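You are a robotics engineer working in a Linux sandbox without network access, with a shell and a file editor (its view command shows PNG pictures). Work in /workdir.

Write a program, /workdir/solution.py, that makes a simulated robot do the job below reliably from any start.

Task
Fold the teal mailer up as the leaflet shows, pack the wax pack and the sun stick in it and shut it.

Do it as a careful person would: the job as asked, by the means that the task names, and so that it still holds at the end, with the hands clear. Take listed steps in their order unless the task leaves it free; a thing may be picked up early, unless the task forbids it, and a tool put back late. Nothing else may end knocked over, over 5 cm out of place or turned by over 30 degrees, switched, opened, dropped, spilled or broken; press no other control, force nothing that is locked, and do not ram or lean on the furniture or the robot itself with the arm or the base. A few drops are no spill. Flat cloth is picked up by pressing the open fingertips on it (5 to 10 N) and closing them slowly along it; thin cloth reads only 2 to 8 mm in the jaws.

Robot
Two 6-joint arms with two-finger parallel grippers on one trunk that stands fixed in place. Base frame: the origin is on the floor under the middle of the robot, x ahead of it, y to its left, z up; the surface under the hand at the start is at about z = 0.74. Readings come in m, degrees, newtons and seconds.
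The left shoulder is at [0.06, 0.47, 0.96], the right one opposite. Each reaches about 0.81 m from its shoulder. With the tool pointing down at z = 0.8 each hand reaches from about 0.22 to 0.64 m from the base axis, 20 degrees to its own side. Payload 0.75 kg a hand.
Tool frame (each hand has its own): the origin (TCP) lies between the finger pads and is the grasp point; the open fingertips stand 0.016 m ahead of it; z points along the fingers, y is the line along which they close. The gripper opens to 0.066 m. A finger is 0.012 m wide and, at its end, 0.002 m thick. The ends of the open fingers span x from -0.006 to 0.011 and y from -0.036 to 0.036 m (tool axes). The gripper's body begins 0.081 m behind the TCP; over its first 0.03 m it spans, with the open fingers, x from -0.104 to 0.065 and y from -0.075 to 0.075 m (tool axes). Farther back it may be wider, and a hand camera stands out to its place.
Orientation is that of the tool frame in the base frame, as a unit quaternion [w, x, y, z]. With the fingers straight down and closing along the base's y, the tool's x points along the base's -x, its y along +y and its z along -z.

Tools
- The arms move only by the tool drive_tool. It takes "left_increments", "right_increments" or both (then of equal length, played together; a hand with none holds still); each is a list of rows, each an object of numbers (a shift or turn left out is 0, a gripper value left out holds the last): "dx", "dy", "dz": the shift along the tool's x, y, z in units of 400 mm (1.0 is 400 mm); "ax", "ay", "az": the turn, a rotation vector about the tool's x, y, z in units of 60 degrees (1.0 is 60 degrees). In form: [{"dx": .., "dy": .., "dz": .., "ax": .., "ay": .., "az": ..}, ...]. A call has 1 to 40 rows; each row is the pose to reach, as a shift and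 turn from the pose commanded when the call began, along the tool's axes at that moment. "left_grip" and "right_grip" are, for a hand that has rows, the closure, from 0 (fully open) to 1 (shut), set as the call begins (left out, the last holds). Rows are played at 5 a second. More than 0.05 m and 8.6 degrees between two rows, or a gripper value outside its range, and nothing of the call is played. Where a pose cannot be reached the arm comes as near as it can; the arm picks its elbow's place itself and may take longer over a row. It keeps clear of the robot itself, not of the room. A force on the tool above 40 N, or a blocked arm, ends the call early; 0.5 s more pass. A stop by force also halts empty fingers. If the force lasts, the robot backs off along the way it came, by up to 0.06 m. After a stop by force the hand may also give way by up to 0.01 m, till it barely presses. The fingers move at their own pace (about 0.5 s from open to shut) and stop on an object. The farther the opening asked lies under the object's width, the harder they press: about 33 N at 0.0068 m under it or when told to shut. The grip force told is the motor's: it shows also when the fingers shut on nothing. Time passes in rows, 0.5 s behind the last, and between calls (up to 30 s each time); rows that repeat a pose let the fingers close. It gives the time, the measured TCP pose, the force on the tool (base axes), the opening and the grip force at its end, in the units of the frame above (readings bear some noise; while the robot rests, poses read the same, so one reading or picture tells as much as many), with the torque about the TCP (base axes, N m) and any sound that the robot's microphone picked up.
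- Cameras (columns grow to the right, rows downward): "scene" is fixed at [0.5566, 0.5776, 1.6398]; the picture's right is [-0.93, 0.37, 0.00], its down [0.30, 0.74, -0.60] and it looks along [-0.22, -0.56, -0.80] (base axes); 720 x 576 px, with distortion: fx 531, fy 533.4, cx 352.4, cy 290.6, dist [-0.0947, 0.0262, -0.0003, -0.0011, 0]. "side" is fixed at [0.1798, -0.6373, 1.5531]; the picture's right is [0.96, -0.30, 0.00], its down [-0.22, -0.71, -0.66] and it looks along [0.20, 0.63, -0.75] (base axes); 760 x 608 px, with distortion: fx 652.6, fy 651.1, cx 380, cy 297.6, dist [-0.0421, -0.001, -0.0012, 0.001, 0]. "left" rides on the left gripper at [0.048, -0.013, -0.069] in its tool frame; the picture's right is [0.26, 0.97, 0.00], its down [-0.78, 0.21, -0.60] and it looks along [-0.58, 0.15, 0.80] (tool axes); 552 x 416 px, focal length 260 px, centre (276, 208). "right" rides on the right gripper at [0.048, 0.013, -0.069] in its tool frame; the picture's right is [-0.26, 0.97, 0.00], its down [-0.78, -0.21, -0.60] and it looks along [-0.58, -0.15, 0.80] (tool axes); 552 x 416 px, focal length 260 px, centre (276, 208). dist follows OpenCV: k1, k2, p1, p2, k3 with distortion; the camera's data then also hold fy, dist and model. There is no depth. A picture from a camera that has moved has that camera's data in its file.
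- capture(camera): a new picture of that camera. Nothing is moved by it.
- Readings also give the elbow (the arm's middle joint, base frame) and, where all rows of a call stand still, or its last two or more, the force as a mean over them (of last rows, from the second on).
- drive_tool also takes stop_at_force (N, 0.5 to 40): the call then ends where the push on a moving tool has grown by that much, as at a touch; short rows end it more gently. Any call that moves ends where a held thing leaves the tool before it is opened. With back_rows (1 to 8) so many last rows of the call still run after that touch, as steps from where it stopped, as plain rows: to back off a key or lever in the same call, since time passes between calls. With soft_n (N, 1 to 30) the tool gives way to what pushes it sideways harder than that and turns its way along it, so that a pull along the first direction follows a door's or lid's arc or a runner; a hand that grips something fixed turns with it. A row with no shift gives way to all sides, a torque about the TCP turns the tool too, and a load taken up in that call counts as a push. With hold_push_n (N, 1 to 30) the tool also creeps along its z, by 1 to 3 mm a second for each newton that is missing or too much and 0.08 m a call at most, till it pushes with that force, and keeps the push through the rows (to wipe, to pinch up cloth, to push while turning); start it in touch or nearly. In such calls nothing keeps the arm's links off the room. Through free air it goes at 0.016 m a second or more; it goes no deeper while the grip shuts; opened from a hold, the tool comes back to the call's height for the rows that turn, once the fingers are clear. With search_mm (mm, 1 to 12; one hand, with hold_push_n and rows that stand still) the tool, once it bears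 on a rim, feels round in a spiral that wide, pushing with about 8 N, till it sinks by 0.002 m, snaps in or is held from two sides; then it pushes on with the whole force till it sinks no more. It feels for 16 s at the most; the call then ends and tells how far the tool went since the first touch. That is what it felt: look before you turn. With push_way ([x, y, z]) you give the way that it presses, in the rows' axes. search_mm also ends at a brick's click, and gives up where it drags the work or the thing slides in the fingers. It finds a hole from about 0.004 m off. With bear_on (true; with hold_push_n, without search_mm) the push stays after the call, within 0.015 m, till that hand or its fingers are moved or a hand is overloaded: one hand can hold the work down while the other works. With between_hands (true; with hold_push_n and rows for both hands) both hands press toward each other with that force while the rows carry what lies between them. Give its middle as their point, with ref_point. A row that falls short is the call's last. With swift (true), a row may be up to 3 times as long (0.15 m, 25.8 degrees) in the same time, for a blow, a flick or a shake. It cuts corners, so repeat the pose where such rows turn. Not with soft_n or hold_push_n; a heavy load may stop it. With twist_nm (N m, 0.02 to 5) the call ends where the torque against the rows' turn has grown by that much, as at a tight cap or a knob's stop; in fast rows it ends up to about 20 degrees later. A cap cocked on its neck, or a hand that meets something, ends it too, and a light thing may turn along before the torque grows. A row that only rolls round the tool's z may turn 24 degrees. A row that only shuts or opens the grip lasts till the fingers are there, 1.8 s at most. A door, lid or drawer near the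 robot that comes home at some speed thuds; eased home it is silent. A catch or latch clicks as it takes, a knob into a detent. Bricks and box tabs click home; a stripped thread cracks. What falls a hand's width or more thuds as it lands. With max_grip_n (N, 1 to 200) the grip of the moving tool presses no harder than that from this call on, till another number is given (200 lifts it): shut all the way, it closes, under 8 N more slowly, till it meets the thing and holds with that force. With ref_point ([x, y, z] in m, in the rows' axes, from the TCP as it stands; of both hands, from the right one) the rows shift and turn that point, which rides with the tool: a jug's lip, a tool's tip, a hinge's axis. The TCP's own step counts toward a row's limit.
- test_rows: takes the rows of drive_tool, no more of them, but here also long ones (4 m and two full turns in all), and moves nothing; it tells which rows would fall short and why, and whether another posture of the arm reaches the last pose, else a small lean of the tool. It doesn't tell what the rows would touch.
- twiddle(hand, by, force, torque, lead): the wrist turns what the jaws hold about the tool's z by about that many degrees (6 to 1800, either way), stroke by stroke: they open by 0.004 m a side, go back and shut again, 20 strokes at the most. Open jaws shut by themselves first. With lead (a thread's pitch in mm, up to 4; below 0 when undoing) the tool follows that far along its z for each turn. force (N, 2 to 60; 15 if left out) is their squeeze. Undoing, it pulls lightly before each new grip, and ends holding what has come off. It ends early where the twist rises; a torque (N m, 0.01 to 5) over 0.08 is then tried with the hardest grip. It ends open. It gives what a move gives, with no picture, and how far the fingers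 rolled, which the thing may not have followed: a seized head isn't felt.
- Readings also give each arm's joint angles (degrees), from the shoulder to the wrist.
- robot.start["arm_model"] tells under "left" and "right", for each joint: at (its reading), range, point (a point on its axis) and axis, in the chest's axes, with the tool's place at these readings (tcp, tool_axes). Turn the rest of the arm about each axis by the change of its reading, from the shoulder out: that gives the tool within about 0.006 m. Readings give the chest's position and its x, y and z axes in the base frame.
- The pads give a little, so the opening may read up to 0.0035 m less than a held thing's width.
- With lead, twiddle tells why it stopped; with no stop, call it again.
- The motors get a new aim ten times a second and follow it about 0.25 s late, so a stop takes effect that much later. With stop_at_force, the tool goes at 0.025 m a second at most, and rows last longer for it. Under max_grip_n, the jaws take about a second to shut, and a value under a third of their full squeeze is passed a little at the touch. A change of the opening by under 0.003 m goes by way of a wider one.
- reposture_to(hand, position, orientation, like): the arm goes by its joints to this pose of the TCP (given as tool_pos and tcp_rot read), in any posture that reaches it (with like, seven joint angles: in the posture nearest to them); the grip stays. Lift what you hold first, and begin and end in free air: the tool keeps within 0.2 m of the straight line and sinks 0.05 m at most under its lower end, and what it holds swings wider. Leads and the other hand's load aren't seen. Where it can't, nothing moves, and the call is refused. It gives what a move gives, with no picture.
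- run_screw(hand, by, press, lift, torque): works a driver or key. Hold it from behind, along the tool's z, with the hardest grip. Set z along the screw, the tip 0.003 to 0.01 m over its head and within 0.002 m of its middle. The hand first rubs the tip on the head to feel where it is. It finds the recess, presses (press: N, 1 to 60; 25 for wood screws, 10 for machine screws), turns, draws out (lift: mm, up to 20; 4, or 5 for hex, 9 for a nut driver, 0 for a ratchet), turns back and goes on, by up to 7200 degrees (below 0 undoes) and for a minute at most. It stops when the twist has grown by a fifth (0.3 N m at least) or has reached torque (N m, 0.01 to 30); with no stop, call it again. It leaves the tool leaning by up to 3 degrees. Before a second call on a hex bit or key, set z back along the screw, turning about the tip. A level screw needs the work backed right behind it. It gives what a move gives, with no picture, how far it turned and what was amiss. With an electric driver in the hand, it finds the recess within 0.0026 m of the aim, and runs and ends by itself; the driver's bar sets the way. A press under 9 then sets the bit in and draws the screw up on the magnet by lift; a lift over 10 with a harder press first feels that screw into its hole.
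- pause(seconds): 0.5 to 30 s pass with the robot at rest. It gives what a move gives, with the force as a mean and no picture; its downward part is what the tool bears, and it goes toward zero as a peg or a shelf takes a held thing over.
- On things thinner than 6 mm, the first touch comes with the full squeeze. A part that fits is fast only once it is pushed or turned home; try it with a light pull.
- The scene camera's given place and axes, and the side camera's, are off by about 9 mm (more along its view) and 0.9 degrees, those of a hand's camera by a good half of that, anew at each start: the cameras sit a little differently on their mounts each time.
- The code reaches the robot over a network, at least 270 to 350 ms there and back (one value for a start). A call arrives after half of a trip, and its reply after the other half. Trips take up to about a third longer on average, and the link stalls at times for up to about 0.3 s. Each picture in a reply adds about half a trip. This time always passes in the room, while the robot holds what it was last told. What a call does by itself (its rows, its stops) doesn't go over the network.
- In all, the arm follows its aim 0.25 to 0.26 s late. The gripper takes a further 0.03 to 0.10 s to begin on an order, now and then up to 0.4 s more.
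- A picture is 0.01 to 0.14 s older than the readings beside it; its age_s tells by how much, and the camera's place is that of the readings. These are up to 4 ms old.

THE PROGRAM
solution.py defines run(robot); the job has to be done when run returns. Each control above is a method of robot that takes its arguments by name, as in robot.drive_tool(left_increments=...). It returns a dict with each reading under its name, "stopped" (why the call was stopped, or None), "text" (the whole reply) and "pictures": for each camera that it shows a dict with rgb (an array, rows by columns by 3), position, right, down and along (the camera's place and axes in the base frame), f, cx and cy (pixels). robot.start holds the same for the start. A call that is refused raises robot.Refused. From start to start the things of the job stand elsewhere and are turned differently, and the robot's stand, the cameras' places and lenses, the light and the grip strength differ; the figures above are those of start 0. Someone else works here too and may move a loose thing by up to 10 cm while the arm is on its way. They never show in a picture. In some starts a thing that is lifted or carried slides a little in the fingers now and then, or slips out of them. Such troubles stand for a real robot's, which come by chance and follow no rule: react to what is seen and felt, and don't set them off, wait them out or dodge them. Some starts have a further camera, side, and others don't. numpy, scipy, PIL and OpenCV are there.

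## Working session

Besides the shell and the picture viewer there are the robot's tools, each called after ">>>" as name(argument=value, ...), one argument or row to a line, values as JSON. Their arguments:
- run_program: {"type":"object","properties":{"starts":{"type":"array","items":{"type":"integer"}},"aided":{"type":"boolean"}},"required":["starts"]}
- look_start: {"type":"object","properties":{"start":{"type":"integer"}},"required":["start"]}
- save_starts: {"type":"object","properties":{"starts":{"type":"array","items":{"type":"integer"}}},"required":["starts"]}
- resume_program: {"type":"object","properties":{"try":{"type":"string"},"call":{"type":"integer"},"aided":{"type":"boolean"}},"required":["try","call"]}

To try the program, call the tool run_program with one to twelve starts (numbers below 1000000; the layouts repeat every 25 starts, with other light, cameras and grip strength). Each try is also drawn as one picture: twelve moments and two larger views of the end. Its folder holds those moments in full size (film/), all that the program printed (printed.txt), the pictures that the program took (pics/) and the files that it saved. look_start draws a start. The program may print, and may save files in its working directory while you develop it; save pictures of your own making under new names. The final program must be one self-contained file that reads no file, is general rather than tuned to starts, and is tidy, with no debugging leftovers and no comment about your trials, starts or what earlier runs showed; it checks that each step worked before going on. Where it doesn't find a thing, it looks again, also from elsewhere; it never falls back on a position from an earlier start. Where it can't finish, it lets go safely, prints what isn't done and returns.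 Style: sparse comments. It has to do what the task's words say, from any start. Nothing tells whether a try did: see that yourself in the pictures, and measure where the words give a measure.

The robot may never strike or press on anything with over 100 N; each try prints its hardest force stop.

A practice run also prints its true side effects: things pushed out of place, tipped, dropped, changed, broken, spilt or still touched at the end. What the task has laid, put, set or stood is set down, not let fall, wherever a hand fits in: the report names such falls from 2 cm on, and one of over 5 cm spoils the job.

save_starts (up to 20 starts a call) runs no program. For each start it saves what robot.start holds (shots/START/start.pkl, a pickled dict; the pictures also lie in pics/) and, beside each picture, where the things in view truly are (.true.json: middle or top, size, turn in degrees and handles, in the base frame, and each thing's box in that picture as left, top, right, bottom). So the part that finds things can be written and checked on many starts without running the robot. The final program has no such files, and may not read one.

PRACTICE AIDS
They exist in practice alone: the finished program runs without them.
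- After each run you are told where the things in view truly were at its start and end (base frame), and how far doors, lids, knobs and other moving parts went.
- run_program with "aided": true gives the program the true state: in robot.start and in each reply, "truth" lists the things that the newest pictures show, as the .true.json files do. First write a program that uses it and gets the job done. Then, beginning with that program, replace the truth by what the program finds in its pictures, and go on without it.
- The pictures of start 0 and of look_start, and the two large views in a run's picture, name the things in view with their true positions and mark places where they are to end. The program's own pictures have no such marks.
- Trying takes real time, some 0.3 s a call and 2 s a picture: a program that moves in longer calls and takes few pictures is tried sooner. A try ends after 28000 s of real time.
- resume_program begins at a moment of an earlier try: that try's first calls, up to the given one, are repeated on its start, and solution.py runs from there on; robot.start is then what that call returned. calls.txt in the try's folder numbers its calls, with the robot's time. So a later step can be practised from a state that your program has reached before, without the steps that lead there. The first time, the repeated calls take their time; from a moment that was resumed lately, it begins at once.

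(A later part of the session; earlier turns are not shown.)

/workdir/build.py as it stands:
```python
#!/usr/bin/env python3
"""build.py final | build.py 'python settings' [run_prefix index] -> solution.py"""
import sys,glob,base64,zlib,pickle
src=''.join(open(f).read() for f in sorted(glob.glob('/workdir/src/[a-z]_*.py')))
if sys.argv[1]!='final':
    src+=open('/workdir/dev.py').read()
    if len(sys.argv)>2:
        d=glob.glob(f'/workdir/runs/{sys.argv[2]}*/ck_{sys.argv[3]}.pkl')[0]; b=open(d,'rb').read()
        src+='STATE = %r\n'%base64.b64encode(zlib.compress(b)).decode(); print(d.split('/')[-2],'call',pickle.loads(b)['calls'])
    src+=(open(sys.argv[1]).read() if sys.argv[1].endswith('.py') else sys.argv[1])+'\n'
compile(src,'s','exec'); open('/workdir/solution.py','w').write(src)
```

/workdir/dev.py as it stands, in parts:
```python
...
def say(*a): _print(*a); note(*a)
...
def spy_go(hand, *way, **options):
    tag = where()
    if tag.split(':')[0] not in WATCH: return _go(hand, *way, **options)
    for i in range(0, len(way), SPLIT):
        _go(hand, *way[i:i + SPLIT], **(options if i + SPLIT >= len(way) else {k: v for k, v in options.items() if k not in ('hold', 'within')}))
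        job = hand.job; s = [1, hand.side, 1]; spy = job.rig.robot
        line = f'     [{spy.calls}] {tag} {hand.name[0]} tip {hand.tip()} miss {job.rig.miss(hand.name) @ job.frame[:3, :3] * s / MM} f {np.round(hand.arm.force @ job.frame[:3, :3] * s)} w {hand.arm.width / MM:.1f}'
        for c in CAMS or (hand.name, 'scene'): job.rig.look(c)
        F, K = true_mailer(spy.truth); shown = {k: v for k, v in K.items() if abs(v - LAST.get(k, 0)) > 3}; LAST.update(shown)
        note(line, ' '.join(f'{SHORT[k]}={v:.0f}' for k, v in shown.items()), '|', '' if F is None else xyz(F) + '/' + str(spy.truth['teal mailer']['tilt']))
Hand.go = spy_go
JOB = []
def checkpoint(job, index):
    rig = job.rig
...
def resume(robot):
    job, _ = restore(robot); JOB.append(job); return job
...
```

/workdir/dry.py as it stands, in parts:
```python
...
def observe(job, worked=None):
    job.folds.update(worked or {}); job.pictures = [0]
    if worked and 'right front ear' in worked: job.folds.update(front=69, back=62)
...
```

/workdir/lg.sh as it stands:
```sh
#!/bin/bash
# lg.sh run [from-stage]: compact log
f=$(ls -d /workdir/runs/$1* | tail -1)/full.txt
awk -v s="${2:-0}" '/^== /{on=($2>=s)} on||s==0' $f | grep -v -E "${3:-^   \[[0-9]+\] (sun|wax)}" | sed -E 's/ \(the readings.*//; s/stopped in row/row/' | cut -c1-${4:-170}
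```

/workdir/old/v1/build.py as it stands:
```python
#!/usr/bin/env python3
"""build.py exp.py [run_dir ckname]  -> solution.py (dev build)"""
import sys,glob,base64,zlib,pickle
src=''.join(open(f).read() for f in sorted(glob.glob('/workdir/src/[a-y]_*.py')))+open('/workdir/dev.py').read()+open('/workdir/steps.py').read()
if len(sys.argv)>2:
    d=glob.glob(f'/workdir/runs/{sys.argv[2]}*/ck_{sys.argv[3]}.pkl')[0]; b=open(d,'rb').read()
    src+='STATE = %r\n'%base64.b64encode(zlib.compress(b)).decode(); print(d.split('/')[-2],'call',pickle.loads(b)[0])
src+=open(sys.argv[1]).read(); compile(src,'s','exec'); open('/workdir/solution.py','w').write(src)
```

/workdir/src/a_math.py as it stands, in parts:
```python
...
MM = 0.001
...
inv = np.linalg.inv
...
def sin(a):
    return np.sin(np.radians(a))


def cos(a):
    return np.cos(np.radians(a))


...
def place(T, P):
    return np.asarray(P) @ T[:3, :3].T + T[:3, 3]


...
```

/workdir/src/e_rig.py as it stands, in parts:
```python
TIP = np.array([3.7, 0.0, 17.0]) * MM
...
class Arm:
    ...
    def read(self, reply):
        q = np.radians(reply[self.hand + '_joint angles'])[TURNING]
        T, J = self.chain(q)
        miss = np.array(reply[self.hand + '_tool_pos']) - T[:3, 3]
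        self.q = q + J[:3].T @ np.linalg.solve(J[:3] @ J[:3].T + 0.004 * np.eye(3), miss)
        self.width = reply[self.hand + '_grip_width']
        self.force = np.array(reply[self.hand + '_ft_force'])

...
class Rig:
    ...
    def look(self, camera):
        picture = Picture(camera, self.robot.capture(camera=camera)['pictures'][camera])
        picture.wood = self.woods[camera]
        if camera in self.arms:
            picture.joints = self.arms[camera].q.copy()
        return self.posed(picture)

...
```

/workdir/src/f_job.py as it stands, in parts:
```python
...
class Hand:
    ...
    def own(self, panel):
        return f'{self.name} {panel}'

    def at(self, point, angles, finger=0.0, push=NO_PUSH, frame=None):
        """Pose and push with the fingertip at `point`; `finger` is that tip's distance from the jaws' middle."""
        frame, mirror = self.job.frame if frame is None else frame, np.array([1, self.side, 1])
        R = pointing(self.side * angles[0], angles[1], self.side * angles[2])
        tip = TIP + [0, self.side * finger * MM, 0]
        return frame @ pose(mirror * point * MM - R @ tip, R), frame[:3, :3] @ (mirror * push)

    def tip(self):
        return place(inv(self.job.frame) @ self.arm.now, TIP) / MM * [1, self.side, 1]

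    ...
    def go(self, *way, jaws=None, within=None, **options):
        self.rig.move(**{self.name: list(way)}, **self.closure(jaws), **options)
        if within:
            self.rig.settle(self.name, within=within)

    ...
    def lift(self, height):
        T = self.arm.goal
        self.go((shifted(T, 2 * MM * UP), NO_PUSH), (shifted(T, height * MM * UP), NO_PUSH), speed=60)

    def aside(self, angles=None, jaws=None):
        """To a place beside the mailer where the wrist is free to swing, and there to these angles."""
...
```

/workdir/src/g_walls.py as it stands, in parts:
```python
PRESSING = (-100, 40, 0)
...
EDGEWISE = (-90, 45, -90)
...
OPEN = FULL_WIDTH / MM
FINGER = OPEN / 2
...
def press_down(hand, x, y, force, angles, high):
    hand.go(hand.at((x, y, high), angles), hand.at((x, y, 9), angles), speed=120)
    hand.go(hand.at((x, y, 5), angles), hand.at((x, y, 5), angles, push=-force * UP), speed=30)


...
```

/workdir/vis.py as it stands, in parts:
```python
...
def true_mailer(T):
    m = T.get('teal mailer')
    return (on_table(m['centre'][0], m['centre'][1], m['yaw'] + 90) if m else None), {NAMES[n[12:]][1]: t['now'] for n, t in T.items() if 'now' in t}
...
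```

>>> run_program(
  starts=[3,6],
  aided=true,
)

```text
start 3: the program ran to its end; ended at 528 s after 247 calls; force stops 0; side effects: none; picture: runs/052_start3/film.png
truly, at the start (base frame, m): teal mailer middle [0.505, -0.101, 0.741], turned 95.0 degrees; wax pack middle [0.518, 0.278, 0.75], turned 167.0 degrees; teal mailer inside top [0.501, -0.102, 0.743], turned 95.0 degrees; sun stick middle [0.471, -0.398, 0.749], turned 143.0 degrees; teal mailer left back ear middle [0.436, -0.209, 0.741], turned to 0.0 degrees (shut 90.0, open 0.0); teal mailer left lid wing middle [0.356, -0.21, 0.741], turned to 0.0 degrees (shut 90.0, open 0.0); teal mailer left wall top middle [0.519, -0.25, 0.741], turned to -0.0 degrees (shut 90.0, open 0.0); teal mailer left inner wall middle [0.522, -0.284, 0.741], turned to -0.0 degrees (shut 90.0, open 0.0); teal mailer left outer wall middle [0.516, -0.216, 0.741], turned to -0.0 degrees (shut 90.0, open 0.0); teal mailer back wall middle [0.425, -0.109, 0.741], turned to -0.0 degrees (shut 90.0, open 0.0); teal mailer lid middle [0.346, -0.116, 0.741], turned to -0.0 degrees (shut 90.0, open 0.0); teal mailer left front ear middle [0.593, -0.195, 0.741], turned to -0.0 degrees (shut 90.0, open 0.0); teal mailer tuck flap middle [0.272, -0.123, 0.741], turned to -0.0 degrees (shut 90.0, open 0.0); teal mailer right lid wing middle [0.338, -0.021, 0.741], turned to 0.0 degrees (shut 90.0, open 0.0); teal mailer front wall middle [0.585, -0.094, 0.741], turned to 0.0 degrees (shut 90.0, open 0.0); teal mailer right back ear middle [0.417, -0.008, 0.741], turned to 0.0 degrees (shut 90.0, open 0.0)
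truly, at the end (base frame, m): teal mailer middle [0.403, 0.004, 0.741], turned -89.0 degrees; wax pack middle [0.433, 0.432, 0.75], turned 50.0 degrees; teal mailer inside top [0.407, 0.004, 0.743], turned -89.0 degrees; sun stick middle [0.438, -0.438, 0.749], turned 130.0 degrees; teal mailer left inner wall middle [0.4, 0.187, 0.742], turned to -0.0 degrees (shut 90.0, open 0.0); teal mailer right inner wall middle [0.406, -0.18, 0.742], turned to 0.5 degrees (shut 90.0, open 0.0); teal mailer left wall top middle [0.4, 0.153, 0.742], turned to 0.9 degrees (shut 90.0, open 0.0); teal mailer right wall top middle [0.405, -0.146, 0.742], turned to -0.0 degrees (shut 90.0, open 0.0); teal mailer left lid wing middle [0.461, 0.099, 0.851], turned to 11.1 degrees (shut 90.0, open 0.0); teal mailer right lid wing middle [0.469, -0.09, 0.85], turned to 0.2 degrees (shut 90.0, open 0.0); teal mailer left outer wall middle [0.401, 0.119, 0.742], turned to 0.0 degrees (shut 90.0, open 0.0); teal mailer right outer wall middle [0.404, -0.111, 0.742], turned to 0.1 degrees (shut 90.0, open 0.0); teal mailer left back ear middle [0.458, 0.105, 0.771], turned to -10.8 degrees (shut 90.0, open 0.0); teal mailer right back ear middle [0.462, -0.096, 0.771], turned to -10.8 degrees (shut 90.0, open 0.0); teal mailer right front ear middle [0.325, -0.099, 0.742], turned to 0.8 degrees (shut 90.0, open 0.0); teal mailer left front ear middle [0.322, 0.104, 0.742], turned to 0.0 degrees (shut 90.0, open 0.0)
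truly, parts that move: teal mailer left back ear turns from 90 (shut) to 0 (open) degrees: 0 at the start, -24.3 to 0.5 on the way, -10.8 at the end; teal mailer left lid wing turns from 90 (shut) to 0 (open) degrees: 0 at the start, 0 to 32.2 on the way, 11.1 at the end; teal mailer left wall top turns from 90 (shut) to 0 (open) degrees: -0 at the start, -0 to 1.1 on the way, 0.9 at the end; teal mailer left inner wall turns from 90 (shut) to 0 (open) degrees: -0 at the start, -0 to -0 on the way, -0 at the end; teal mailer left outer wall turns from 90 (shut) to 0 (open) degrees: -0 at the start, -0.1 to 0.1 on the way, 0 at the end; teal mailer back wall turns from 90 (shut) to 0 (open) degrees: -0 at the start, -0.1 to 83.5 on the way, 81.5 at the end; teal mailer lid turns from 90 (shut) to 0 (open) degrees: -0 at the start, -0.7 to 14.2 on the way, 0.4 at the end; teal mailer left front ear turns from 90 (shut) to 0 (open) degrees: -0 at the start, -0 to 0.8 on the way, 0 at the end
[202] raising the front wall: the left front ear stayed flat
[235] raising the front wall: the left front ear stayed flat
[247] Not done: raising the front wall; folding the left ears; folding the right ears; folding the right side; folding the left side; packing the sun stick; packing the wax pack; folding the wings and the tuck; shutting the lid
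calls 247 clock 525.2 F=0 B=83 Lid=0 Tk=1 lo=1 lt=-1 li=1 lfe=-0 lbe=-11 lw=11 ro=1 rt=-4 ri=4 rfe=0 rbe=-11 rw=1

start 6: the program ran to its end; ended at 468 s after 241 calls; force stops 0; side effects: none; picture: runs/052_start6/film.png
truly, at the start (base frame, m): teal mailer middle [0.37, 0.003, 0.741], turned -113.0 degrees; wax pack middle [0.418, 0.376, 0.75], turned -17.0 degrees; teal mailer inside top [0.373, 0.001, 0.743], turned -113.0 degrees; sun stick middle [0.482, -0.311, 0.749], turned -20.0 degrees; teal mailer right outer wall middle [0.325, -0.103, 0.741], turned to -0.0 degrees (shut 90.0, open 0.0); teal mailer right wall top middle [0.312, -0.135, 0.741], turned to -0.0 degrees (shut 90.0, open 0.0); teal mailer right back ear middle [0.403, -0.121, 0.741], turned to 0.0 degrees (shut 90.0, open 0.0); teal mailer right inner wall middle [0.298, -0.167, 0.741], turned to -0.0 degrees (shut 90.0, open 0.0); teal mailer right front ear middle [0.258, -0.06, 0.741], turned to -0.0 degrees (shut 90.0, open 0.0); teal mailer back wall middle [0.444, -0.029, 0.741], turned to -0.0 degrees (shut 90.0, open 0.0); teal mailer right lid wing middle [0.479, -0.147, 0.741], turned to 0.0 degrees (shut 90.0, open 0.0); teal mailer front wall middle [0.296, 0.034, 0.741], turned to 0.0 degrees (shut 90.0, open 0.0); teal mailer left front ear middle [0.336, 0.127, 0.741], turned to -0.0 degrees (shut 90.0, open 0.0); teal mailer lid middle [0.517, -0.059, 0.741], turned to -0.0 degrees (shut 90.0, open 0.0); teal mailer left outer wall middle [0.414, 0.109, 0.741], turned to -0.0 degrees (shut 90.0, open 0.0); teal mailer left wall top middle [0.428, 0.141, 0.741], turned to -0.0 degrees (shut 90.0, open 0.0)
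truly, at the end (base frame, m): teal mailer middle [0.411, 0.003, 0.741], turned -94.0 degrees; wax pack middle [0.442, 0.438, 0.75], turned -131.0 degrees; teal mailer inside top [0.415, 0.003, 0.743], turned -94.0 degrees; sun stick middle [0.444, -0.435, 0.749], turned -50.0 degrees; teal mailer left inner wall middle [0.423, 0.186, 0.742], turned to 0.1 degrees (shut 90.0, open 0.0); teal mailer right inner wall middle [0.399, -0.181, 0.742], turned to -0.0 degrees (shut 90.0, open 0.0); teal mailer right lid wing middle [0.466, -0.096, 0.851], turned to 0.2 degrees (shut 90.0, open 0.0); teal mailer left wall top middle [0.421, 0.152, 0.742], turned to 0.7 degrees (shut 90.0, open 0.0); teal mailer right wall top middle [0.401, -0.147, 0.742], turned to 0.1 degrees (shut 90.0, open 0.0); teal mailer left lid wing middle [0.476, 0.093, 0.851], turned to 9.2 degrees (shut 90.0, open 0.0); teal mailer left outer wall middle [0.419, 0.118, 0.742], turned to 0.0 degrees (shut 90.0, open 0.0); teal mailer right back ear middle [0.461, -0.102, 0.771], turned to -10.2 degrees (shut 90.0, open 0.0); teal mailer right outer wall middle [0.403, -0.112, 0.742], turned to 0.1 degrees (shut 90.0, open 0.0); teal mailer left back ear middle [0.474, 0.1, 0.771], turned to -10.2 degrees (shut 90.0, open 0.0); teal mailer left front ear middle [0.339, 0.109, 0.742], turned to 1.0 degrees (shut 90.0, open 0.0); teal mailer right front ear middle [0.325, -0.093, 0.742], turned to 1.3 degrees (shut 90.0, open 0.0)
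truly, parts that move: teal mailer right outer wall turns from 90 (shut) to 0 (open) degrees: -0 at the start, -0.1 to 0.1 on the way, 0.1 at the end; teal mailer right wall top turns from 90 (shut) to 0 (open) degrees: -0 at the start, -0 to 1.2 on the way, 0.1 at the end; teal mailer right back ear turns from 90 (shut) to 0 (open) degrees: 0 at the start, -23.2 to 0.3 on the way, -10.2 at the end; teal mailer right inner wall turns from 90 (shut) to 0 (open) degrees: -0 at the start, -0 to -0 on the way, -0 at the end; teal mailer right front ear turns from 90 (shut) to 0 (open) degrees: -0 at the start, -0 to 1.4 on the way, 1.3 at the end; teal mailer back wall turns from 90 (shut) to 0 (open) degrees: -0 at the start, -0.1 to 83.4 on the way, 82.8 at the end; teal mailer right lid wing turns from 90 (shut) to 0 (open) degrees: 0 at the start, 0 to 0.2 on the way, 0.2 at the end; teal mailer front wall turns from 90 (shut) to 0 (open) degrees: 0 at the start, 0 to 0.2 on the way, 0 at the end
[197] raising the front wall: the left front ear stayed flat
[229] raising the front wall: the left front ear stayed flat
[241] Not done: raising the front wall; folding the left ears; folding the right ears; folding the right side; folding the left side; packing the sun stick; packing the wax pack; folding the wings and the tuck; shutting the lid
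calls 241 clock 466.2 F=-1 B=83 Lid=1 Tk=0 lo=1 lt=-2 li=1 lfe=1 lbe=-10 lw=8 ro=1 rt=-4 ri=3 rfe=-0 rbe=-10 rw=0
```

```bash
cd /workdir; ./lg.sh 052_start3 3 | sed -E 's/ miss \[[^]]*\]//' | cut -c1-150
```

```text
== 3 raising the back wall (call 84, 180 s)
[97] stroke:1104  | 460 31 -139  || err -1.7 -0.6 -0.3 
[108] stroke:1104  | 414 69 -66  || err -1.1 0.6 0.2 
[119] stroke:1104  | 361 20 -5  || err 0.4 1.1 0.1 
[126] get_ready:1211  | 361 20 -5  || err -0.1 1.3 0.1 
[139] lift_wall:1156 lw=11 | 362 20 -5  || err 0.1 1.6 0.2 
[154] lift_wall:1168 B=31 | 362 21 -5  || err 0.4 1.4 0.2 
[169] raise_wall:1223 B=83 lbe=-11 rbe=-11 | 362 22 -5  || err 1.0 1.6 0.3 
== 4 raising the front wall (call 169, 392 s)
[182] stroke:1104  | 401 2 1  || err 1.3 1.0 0.3 
[189] get_ready:1211  | 401 2 1  || err 0.5 1.6 0.2 
[202] lift_wall:1156  | 402 2 1  || err 0.4 1.5 0.0 
[202] raising the front wall: the left front ear stayed flat
[214] attempt:983  | 402 2 1  || err 0.4 2.3 0.1 
[221] get_ready:1211  | 402 2 1  || err 0.2 2.3 0.1 
[235] lift_wall:1156  | 403 4 1  || err 0.0 0.7 -0.2 
[235] raising the front wall: the left front ear stayed flat
[247] attempt:983  | 403 4 1  || err -0.1 1.3 -0.1 
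[247] Not done: raising the front wall; folding the left ears; folding the right ears; folding the right side; folding the left side; packing the sun 
calls 247 clock 525.2 F=0 B=83 Lid=0 Tk=1 lo=1 lt=-1 li=1 lfe=-0 lbe=-11 lw=11 ro=1 rt=-4 ri=4 rfe=0 rbe=-11 rw=1
```

```bash
cd /workdir; python3 - <<'E'
p='dev.py'; s=open(p).read()
s=s.replace("tip {hand.tip()} miss","tip {hand.tip()}{fingers(hand)} miss")
s=s.replace("JOB = []\n","""JOB = []; FINGERS = False
def fingers(hand):
    if not FINGERS: return ''
    P = place(inv(hand.job.frame) @ hand.arm.now, TIP + np.outer([1, -1], [0, hand.arm.width / 2, 0])) / MM * [1, hand.side, 1]
    return f' low {P[P[:, 2].argmin()]}'
""")
open(p,'w').write(s)
E
./build.py 'WATCH=["prise_up"]; SPLIT=1; FINGERS=1; CAMS=["left","right"]; STOP=5; once(); ck_before("lift_wall")' 052_start3 4
```

```text
052_start3 call 169
```

>>> resume_program(
  try="052_start3",
  call=169,
  aided=true,
)

```text
start 3: the program ran to its end; ended at 492 s after 78 calls; force stops 0; side effects: none; picture: runs/053_start3/film.png
truly, at the start (base frame, m): teal mailer middle [0.505, -0.101, 0.741], turned 95.0 degrees; wax pack middle [0.518, 0.278, 0.75], turned 167.0 degrees; teal mailer inside top [0.501, -0.102, 0.743], turned 95.0 degrees; sun stick middle [0.471, -0.398, 0.749], turned 143.0 degrees; teal mailer left back ear middle [0.436, -0.209, 0.741], turned to 0.0 degrees (shut 90.0, open 0.0); teal mailer left lid wing middle [0.356, -0.21, 0.741], turned to 0.0 degrees (shut 90.0, open 0.0); teal mailer left wall top middle [0.519, -0.25, 0.741], turned to -0.0 degrees (shut 90.0, open 0.0); teal mailer left inner wall middle [0.522, -0.284, 0.741], turned to -0.0 degrees (shut 90.0, open 0.0); teal mailer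 left outer wall middle [0.516, -0.216, 0.741], turned to -0.0 degrees (shut 90.0, open 0.0); teal mailer back wall middle [0.425, -0.109, 0.741], turned to -0.0 degrees (shut 90.0, open 0.0); teal mailer lid middle [0.346, -0.116, 0.741], turned to -0.0 degrees (shut 90.0, open 0.0); teal mailer left front ear middle [0.593, -0.195, 0.741], turned to -0.0 degrees (shut 90.0, open 0.0); teal mailer tuck flap middle [0.272, -0.123, 0.741], turned to -0.0 degrees (shut 90.0, open 0.0); teal mailer right lid wing middle [0.338, -0.021, 0.741], turned to 0.0 degrees (shut 90.0, open 0.0); teal mailer front wall middle [0.585, -0.094, 0.741], turned to 0.0 degrees (shut 90.0, open 0.0); teal mailer right back ear middle [0.417, -0.008, 0.741], turned to 0.0 degrees (shut 90.0, open 0.0)
truly, at the end (base frame, m): teal mailer middle [0.408, 0.004, 0.742], turned -92.0 degrees; wax pack middle [0.433, 0.432, 0.75], turned 50.0 degrees; teal mailer inside top [0.412, 0.004, 0.743], turned -92.0 degrees; sun stick middle [0.438, -0.438, 0.749], turned 130.0 degrees; teal mailer left inner wall middle [0.414, 0.188, 0.742], turned to -0.0 degrees (shut 90.0, open 0.0); teal mailer right inner wall middle [0.402, -0.18, 0.742], turned to 0.5 degrees (shut 90.0, open 0.0); teal mailer right lid wing middle [0.469, -0.093, 0.85], turned to 0.2 degrees (shut 90.0, open 0.0); teal mailer left wall top middle [0.413, 0.154, 0.742], turned to 1.0 degrees (shut 90.0, open 0.0); teal mailer right wall top middle [0.403, -0.146, 0.742], turned to 0.1 degrees (shut 90.0, open 0.0); teal mailer left lid wing middle [0.471, 0.097, 0.851], turned to 11.1 degrees (shut 90.0, open 0.0); teal mailer left outer wall middle [0.412, 0.119, 0.742], turned to 0.1 degrees (shut 90.0, open 0.0);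 teal mailer right outer wall middle [0.404, -0.111, 0.742], turned to 0.1 degrees (shut 90.0, open 0.0); teal mailer right back ear middle [0.462, -0.099, 0.771], turned to -10.8 degrees (shut 90.0, open 0.0); teal mailer left back ear middle [0.468, 0.103, 0.771], turned to -10.8 degrees (shut 90.0, open 0.0); teal mailer left front ear middle [0.332, 0.108, 0.742], turned to 0.0 degrees (shut 90.0, open 0.0); teal mailer right front ear middle [0.326, -0.095, 0.742], turned to 0.8 degrees (shut 90.0, open 0.0)
truly, parts that move: teal mailer left back ear turns from 90 (shut) to 0 (open) degrees: 0 at the start, -24.3 to 0.5 on the way, -10.8 at the end; teal mailer left lid wing turns from 90 (shut) to 0 (open) degrees: 0 at the start, 0 to 32.2 on the way, 11.1 at the end; teal mailer left wall top turns from 90 (shut) to 0 (open) degrees: -0 at the start, -0 to 1.2 on the way, 1 at the end; teal mailer left inner wall turns from 90 (shut) to 0 (open) degrees: -0 at the start, -0 to -0 on the way, -0 at the end; teal mailer left outer wall turns from 90 (shut) to 0 (open) degrees: -0 at the start, -0.1 to 0.1 on the way, 0.1 at the end; teal mailer back wall turns from 90 (shut) to 0 (open) degrees: -0 at the start, -0.1 to 83.5 on the way, 81.9 at the end; teal mailer lid turns from 90 (shut) to 0 (open) degrees: -0 at the start, -0.7 to 14.2 on the way, 0.5 at the end; teal mailer left front ear turns from 90 (shut) to 0 (open) degrees: -0 at the start, -0 to 10.2 on the way, 0 at the end
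[235] raising the front wall: the left front ear stayed flat
[247] Not done: raising the front wall; folding the left ears; folding the right ears; folding the right side; folding the left side; packing the sun stick; packing the wax pack; folding the wings and the tuck; shutting the lid
calls 247 clock 489.8 F=-0 B=82 Lid=0 Tk=1 lo=1 lt=-2 li=1 lfe=0 lbe=-11 lw=11 ro=1 rt=-2 ri=2 rfe=0 rbe=-11 rw=1
```

```bash
cd /workdir; ./lg.sh 053 | sed -E 's/ tip \[[^]]*\]//' | cut -c1-150 | head -40
```

```text
== 4 raising the front wall (call 169, 0 s)
[182] stroke:1104 B=82 lbe=-11 lw=11 rbe=-11 | 407 4 -2  || err 0.9 1.4 0.4 
[189] get_ready:1211  | 407 4 -2  || err 0.4 1.8 0.4 
   ck lift_walll-1 189
     [192] prise_up:1127 l low [-77.6 134.   41.3] miss [-2.6 -2.8  1.4] f [-4.  4.  3.] w 65.8  | 407 4 -2/0
     [197] prise_up:1127 l low [-75.4 132.1   6.1] miss [-0.1  0.2 -0.9] f [ 5. -4. -4.] w 65.8  | 407 4 -2/0
     [200] prise_up:1128 l low [-75.5 127.2   1.7] miss [-0.4 -2.7  1.2] f [-4.  3.  4.] w 65.8  | 407 4 -2/0
     [203] prise_up:1128 l low [-76.  127.9   0.2] miss [-1.1 -1.8 -0.6] f [ 4. -2.  5.] w 65.0  | 407 4 -2/0
     [206] prise_up:1128 l low [-78.  123.4   1.3] miss [-3.  -1.6  0.4] f [-3. 11.  1.] w 66.2  | 407 4 -2/0
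     [209] prise_up:1128 l low [-77.7 123.2   1.7] miss [-2.5 -1.9  0.5] f [-1.  7. -4.] w 66.2  | 408 4 -2/0
     [212] prise_up:1129 l low [-77.4 122.8   8.4] miss [-2.  -1.4 -0.4] f [ 4.  1. -8.] w 66.2 lfe=10 | 408 4 -2/0
     [215] prise_up:1129 l low [-87.  115.3  15. ] miss [-12.1  -7.2  -0.9] f [ 0.  0. -7.] w 66.1 lfe=0 | 408 4 -2/0
     [218] prise_up:1129 l low [-83.  110.5  22.6] miss [-8.1 -9.   0.4] f [-0.  1. -6.] w 66.1  | 408 4 -2/0
     [221] prise_up:1129 l low [-83.2 108.8  27.7] miss [-8.2 -7.2 -0.6] f [ 1.  1. -6.] w 66.1  | 408 4 -2/0
     [224] prise_up:1129 l low [-82.3 105.7  31.4] miss [-7.7 -5.5 -2.2] f [-0.  1. -6.] w 66.1  | 408 4 -2/0
     [227] prise_up:1129 l low [-82.9 101.9  34.2] miss [-8.2 -4.1 -4.1] f [-0.  2. -6.] w 66.1  | 408 4 -2/0
[235] lift_wall:1156  | 408 4 -2  || err 0.3 1.4 0.1 
[235] raising the front wall: the left front ear stayed flat
[247] attempt:983  | 408 4 -2  || err 0.4 2.2 0.1 
[247] Not done: raising the front wall; folding the left ears; folding the right ears; folding the right side; folding the left side; packing the sun 
calls 247 clock 489.8 F=-0 B=82 Lid=0 Tk=1 lo=1 lt=-2 li=1 lfe=0 lbe=-11 lw=11 ro=1 rt=-2 ri=2 rfe=0 rbe=-11 rw=1
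```

```bash
cd /workdir; cat > x1.py <<'E'
def run(robot):
    job = resume(robot)
    def ear(hand):
        job.rig.look(hand.name); K = true_mailer(job.rig.robot.truth)[1]
        if hand.own('front ear') not in K: job.rig.look('side'); K = true_mailer(job.rig.robot.truth)[1]
        return round(K.get(hand.own('front ear'), -99))
    for hand in (job.left, job.right):
        holder = hand.other; x, hinge, length = -75, 80, 45
        hand.aside(EDGEWISE, jaws=OPEN); holder.aside(PRESSING, jaws=0); job.observe()
        press_down(holder, x, 40, 20, (-105, 40, 0), 40)
        for tilt, push, speed in ((45, 12, 25), (28, 12, 25), (14, 12, 25), (28, 7, 25), (28, 12, 70)):
            angles = (-90, tilt, -90); out = []
            def spot(r, z, inward=0, down=0): return hand.at((x, hinge + r, z), angles, FINGER, (0, -inward, -down))
            def arc(t, r=length, push=0): return spot(r * cos(t), 1.3 + r * sin(t), push * cos(t), push * sin(t))
            for k in range(2):
                hand.go(spot(length + 12, 30), spot(length + 7, 7), speed=120, within=1.2)
                hand.go(spot(length + 5, 0.5), spot(length + 5, 0, 0, 6), spot(length, 0, push, 6), speed=15, hold=1)
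                hand.go(*[arc(t, push=push) for t in np.linspace(0, 32, 5)], speed=speed, hold=1)
                a = ear(hand)
                hand.go(arc(30, length + 6), arc(25, length + 20), speed=40)
                out.append((a, ear(hand)))
                hand.go(spot(length + 10, 45), spot(30, 40), spot(30, 3), spot(30, 3, 0, 4), spot(30, 20), speed=100)
            say(hand.name, tilt, push, speed, out)
        holder.lift(30); holder.aside()
E
./build.py x1.py 053 lift_walll-1
```

```text
053_start3 call 189
```

>>> resume_program(
  try="053_start3",
  call=189,
  aided=true,
)

```text
start 3: the program ran to its end; ended at 788 s after 219 calls; force stops 0; side effects: none; picture: runs/054_start3/film.png
truly, at the start (base frame, m): teal mailer middle [0.505, -0.101, 0.741], turned 95.0 degrees; wax pack middle [0.518, 0.278, 0.75], turned 167.0 degrees; teal mailer inside top [0.501, -0.102, 0.743], turned 95.0 degrees; sun stick middle [0.471, -0.398, 0.749], turned 143.0 degrees; teal mailer left back ear middle [0.436, -0.209, 0.741], turned to 0.0 degrees (shut 90.0, open 0.0); teal mailer left lid wing middle [0.356, -0.21, 0.741], turned to 0.0 degrees (shut 90.0, open 0.0); teal mailer left wall top middle [0.519, -0.25, 0.741], turned to -0.0 degrees (shut 90.0, open 0.0); teal mailer left inner wall middle [0.522, -0.284, 0.741], turned to -0.0 degrees (shut 90.0, open 0.0); teal mailer left outer wall middle [0.516, -0.216, 0.741], turned to -0.0 degrees (shut 90.0, open 0.0); teal mailer back wall middle [0.425, -0.109, 0.741], turned to -0.0 degrees (shut 90.0, open 0.0); teal mailer lid middle [0.346, -0.116, 0.741], turned to -0.0 degrees (shut 90.0, open 0.0); teal mailer left front ear middle [0.593, -0.195, 0.741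], turned to -0.0 degrees (shut 90.0, open 0.0); teal mailer tuck flap middle [0.272, -0.123, 0.741], turned to -0.0 degrees (shut 90.0, open 0.0); teal mailer right lid wing middle [0.338, -0.021, 0.741], turned to 0.0 degrees (shut 90.0, open 0.0); teal mailer front wall middle [0.585, -0.094, 0.741], turned to 0.0 degrees (shut 90.0, open 0.0); teal mailer right back ear middle [0.417, -0.008, 0.741], turned to 0.0 degrees (shut 90.0, open 0.0)
truly, at the end (base frame, m): teal mailer middle [0.406, 0.005, 0.742], turned -91.0 degrees; wax pack middle [0.433, 0.432, 0.75], turned 50.0 degrees; teal mailer inside top [0.41, 0.005, 0.743], turned -91.0 degrees; sun stick middle [0.438, -0.438, 0.749], turned 130.0 degrees; teal mailer right front ear middle [0.325, -0.095, 0.745], turned to 9.9 degrees (shut 90.0, open 0.0); teal mailer right outer wall middle [0.404, -0.11, 0.742], turned to 0.2 degrees (shut 90.0, open 0.0); teal mailer front wall middle [0.326, 0.006, 0.742], turned to -0.0 degrees (shut 90.0, open 0.0); teal mailer right wall top middle [0.403, -0.145, 0.742], turned to 0.0 degrees (shut 90.0, open 0.0); teal mailer right inner wall middle [0.403, -0.179, 0.742], turned to 0.3 degrees (shut 90.0, open 0.0); teal mailer right back ear middle [0.462, -0.097, 0.771], turned to -10.6 degrees (shut 90.0, open 0.0); teal mailer right lid wing middle [0.469, -0.091, 0.85], turned to 0.1 degrees (shut 90.0, open 0.0); teal mailer back wall middle [0.46, 0.004, 0.773], turned to 81.7 degrees (shut 90.0, open 0.0); teal mailer left inner wall middle [0.41, 0.189, 0.742], turned to -0.0 degrees (shut 90.0, open 0.0); teal mailer lid middle [0.471, 0.004, 0.851], turned to 0.3 degrees (shut 90.0, open 0.0); teal mailer left wall top middle [0.409, 0.155,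 0.742], turned to 0.5 degrees (shut 90.0, open 0.0); teal mailer left lid wing middle [0.469, 0.098, 0.851], turned to 11.2 degrees (shut 90.0, open 0.0)
truly, parts that move: teal mailer left back ear turns from 90 (shut) to 0 (open) degrees: 0 at the start, -10.8 to 0 on the way, -10.6 at the end; teal mailer left lid wing turns from 90 (shut) to 0 (open) degrees: 0 at the start, 0 to 11.2 on the way, 11.2 at the end; teal mailer left wall top turns from 90 (shut) to 0 (open) degrees: -0 at the start, -0 to 1.2 on the way, 0.5 at the end; teal mailer left inner wall turns from 90 (shut) to 0 (open) degrees: -0 at the start, -0 to -0 on the way, -0 at the end; teal mailer left outer wall turns from 90 (shut) to 0 (open) degrees: -0 at the start, -0.1 to 0.4 on the way, 0.2 at the end; teal mailer back wall turns from 90 (shut) to 0 (open) degrees: -0 at the start, -0 to 82.1 on the way, 81.7 at the end; teal mailer lid turns from 90 (shut) to 0 (open) degrees: -0 at the start, -0 to 0.5 on the way, 0.3 at the end; teal mailer left front ear turns from 90 (shut) to 0 (open) degrees: -0 at the start, -0 to 50.4 on the way, 12.2 at the end
left 45 12 25 [(31, 11), (41, 18)]
left 28 12 25 [(45, 20), (45, 19)]
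left 14 12 25 [(50, 23), (50, 23)]
left 28 7 25 [(40, 19), (40, 16)]
left 28 12 70 [(45, 19), (45, 19)]
right 45 12 25 [(1, 1), (2, 2)]
right 28 12 25 [(28, 9), (39, 16)]
right 14 12 25 [(43, 19), (43, 19)]
right 28 7 25 [(33, 14), (34, 14)]
right 28 12 70 [(39, 16), (38, 16)]
```

```bash
cd /workdir && ls && wc -l src/*.py && cat src/a_math.py src/b_card.py
```

```text
build.py
clear.py
dev.py
dry.py
ik.py
lg.sh
load.py
log.pkl
mm.py
mm.sh
montage.py
old
pics
plot.py
runs
shots
smoke.py
solution.py
src
start0
tmp
vis.py
x1.py
   98 src/a_math.py
   92 src/b_card.py
  164 src/c_sight.py
   99 src/d_things.py
  119 src/d_zmailer.py
  273 src/e_rig.py
  199 src/f_job.py
  227 src/g_walls.py
  123 src/h_sides.py
  125 src/i_items.py
  123 src/j_lid.py
   28 src/z_run.py
 1670 total
"""Folds the teal mailer, packs the wax pack and the sun stick in it and shuts it."""
from functools import partial

import cv2
import numpy as np
from scipy.optimize import least_squares
from scipy.spatial.transform import Rotation

MM = 0.001
TABLE = 0.74
HANDS = ('left', 'right')
SIDES = {'left': 1, 'right': -1}
OTHER = {'left': 'right', 'right': 'left'}
UP = np.array([0.0, 0.0, 1.0])
NO_PUSH = np.zeros(3)
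inv = np.linalg.inv


class Trouble(Exception):
    pass


def unit(v):
    v = np.asarray(v, float)
    return v / np.linalg.norm(v)


def sin(a):
    return np.sin(np.radians(a))


def cos(a):
    return np.cos(np.radians(a))


def wrap(a):
    return (a + 180) % 360 - 180


def turn(v):
    return cv2.Rodrigues(np.array(v, float))[0]


def turn_of(R):
    return Rotation.from_matrix(R).as_rotvec()


def pose(p, R):
    T = np.eye(4)
    T[:3, :3], T[:3, 3] = R, p
    return T


def about(point, rotvec):
    R = turn(rotvec)
    return pose(point - R @ point, R)


def nudge(v):
    return pose(v[:3], turn(v[3:6]))


def twist(T):
    return np.r_[T[:3, 3], turn_of(T[:3, :3])]


def on_table(x, y, yaw):
    return pose([x, y, TABLE], turn(UP * np.radians(yaw)))


def yaw_of(T):
    return np.degrees(np.arctan2(T[1, 0], T[0, 0]))


def place(T, P):
    return np.asarray(P) @ T[:3, :3].T + T[:3, 3]


def shifted(T, d):
    return pose(T[:3, 3] + d, T[:3, :3])


def aim(z, y):
    z = unit(z)
    x = unit(np.cross(y, z))
    return np.column_stack([x, np.cross(z, x), z])


def between(A, B, t):
    R = A[:3, :3] @ turn(t * turn_of(A[:3, :3].T @ B[:3, :3]))
    return pose(A[:3, 3] + t * (B[:3, 3] - A[:3, 3]), R)


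def gap(A, B):
    v = twist(inv(A) @ B)
    return np.linalg.norm(v[:3]), np.degrees(np.linalg.norm(v[3:]))


# The mailer's frame: x toward the lid, y along the floor's long side, z up from the table.
CARD = 2.6
WALL = 63.0


def mirrored(half):
    return half + [(x, -y) for x, y in half[::-1]]


def die_cut():
    """name: (parent, hinge point, hinge axis, outline), parents first."""
    cut = {
        'floor': (None, (0, 0), (0, 1), mirrored([(49, 83.2), (-49, 83.2)])),
        'front': ('floor', (-49, 0), (0, 1),
                  mirrored([(-49, 80), (-112, 80), (-112, 11.3), (-106.3, 9), (-102.3, 3)])),
        'back': ('floor', (49, 0), (0, -1), mirrored([(112, 80), (49, 80)])),
        'lid': ('back', (112, 0), (0, -1), mirrored([(206.5, 72), (112, 72)])),
        'tuck': ('lid', (206.5, 0), (0, -1),
                 mirrored([(263.8, 44), (262.2, 53), (257.5, 60.7), (251, 65.3), (245, 67), (206.5, 67.3)])),
    }
    ear = [(109.9, 80), (108.5, 101), (95, 125), (55.5, 125), (52, 121.5), (52, 80)]
    side = {
        'outer': ('floor', 83.2, [(49.5, 83.2), (49.5, 146.4), (-49.5, 146.4), (-49.5, 83.2)]),
        'top': ('outer', 146.4, [(46, 146.4), (46, 153.2), (-46, 153.2), (-46, 146.4)]),
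        'inner': ('top', 153.2, [(45.7, 153.2), (42.7, 213.7), (-42.7, 213.7), (-45.7, 153.2)]),
        'front ear': ('front', 80, [(-x, y) for x, y in ear[::-1]]),
        'back ear': ('back', 80, ear),
        'wing': ('lid', 72, [(200, 72), (180, 126), (156, 126), (142.8, 117), (132.8, 108),
                             (125.3, 99.5), (118.8, 88.5), (112.5, 72)]),
    }
    for hand, s in SIDES.items():
        for name, (parent, y, outline) in side.items():
            cut[f'{hand} {name}'] = (f'{hand} {parent}' if parent in side else parent, (0, s * y), (s, 0),
                                     [(u, s * v) for u, v in outline[::s]])
    return {name: (parent, np.r_[point, CARD / 2] * MM, np.r_[axis, 0.0],
                   np.array([(x, y, CARD / 2) for x, y in outline]) * MM)
            for name, (parent, point, axis, outline) in cut.items()}


PANELS = die_cut()


PANEL_NAMES = list(PANELS)
HINGES = PANEL_NAMES[1:]


def panel_poses(frame, folds):
    T = {None: frame}
    for name, (parent, point, axis, _) in PANELS.items():
        T[name] = T[parent] @ about(point, axis * np.radians(folds.get(name, 0.0)))
    return np.array([T[name] for name in PANELS])


def hangs_on(name, hinge):
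    return name is not None and (name == hinge or hangs_on(PANELS[name][0], hinge))


def flat_mask(x, y):
    """The flat blank drawn on the grid with these coordinates, each panel with its number plus one."""
    mask = np.zeros((len(y), len(x)), np.uint8)
    for index, (*_, outline) in enumerate(PANELS.values()):
        px = (outline[:, :2] - [x[0], y[0]]) / (x[1] - x[0])
        cv2.fillPoly(mask, [np.int32(np.round(px * 16))], index + 1, shift=4)
    return mask


PANEL_MAP = flat_mask(*[np.arange(-600, 600) * MM / 2] * 2)


def panel_at(P):
    col, row = np.moveaxis(np.clip(np.round(P[..., :2] / (MM / 2)) + 600, 0, 1199).astype(int), -1, 0)
    return PANEL_MAP[row, col].astype(int) - 1


def rim_samples(step=4 * MM):
    """Points along every panel's border: panel, point, outward normal, and whether it is a cut edge."""
    found = []
    for index, (*_, outline) in enumerate(PANELS.values()):
        for a, b in zip(outline, np.roll(outline, -1, 0)):
            length = np.linalg.norm(b - a)
            count = int((length - 2 * MM) / step)
            normal = np.cross(unit(b - a), UP)
            for i in range(count):
                p = a + unit(b - a) * (1.5 * MM + (length - 3 * MM) * (i + 0.5) / count)
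                found.append((index, p, normal, panel_at(p + 4.5 * MM * normal) < 0, panel_at(p + MM * normal) < 0))
    return [np.array(column) for column in zip(*found)]


RIM_PANEL, RIM_POINT, RIM_NORMAL, RIM_FREE, RIM_CUT = rim_samples()
RIM_HINGES = np.array([[hangs_on(name, hinge) for hinge in HINGES] for name in PANELS])[RIM_PANEL]
```

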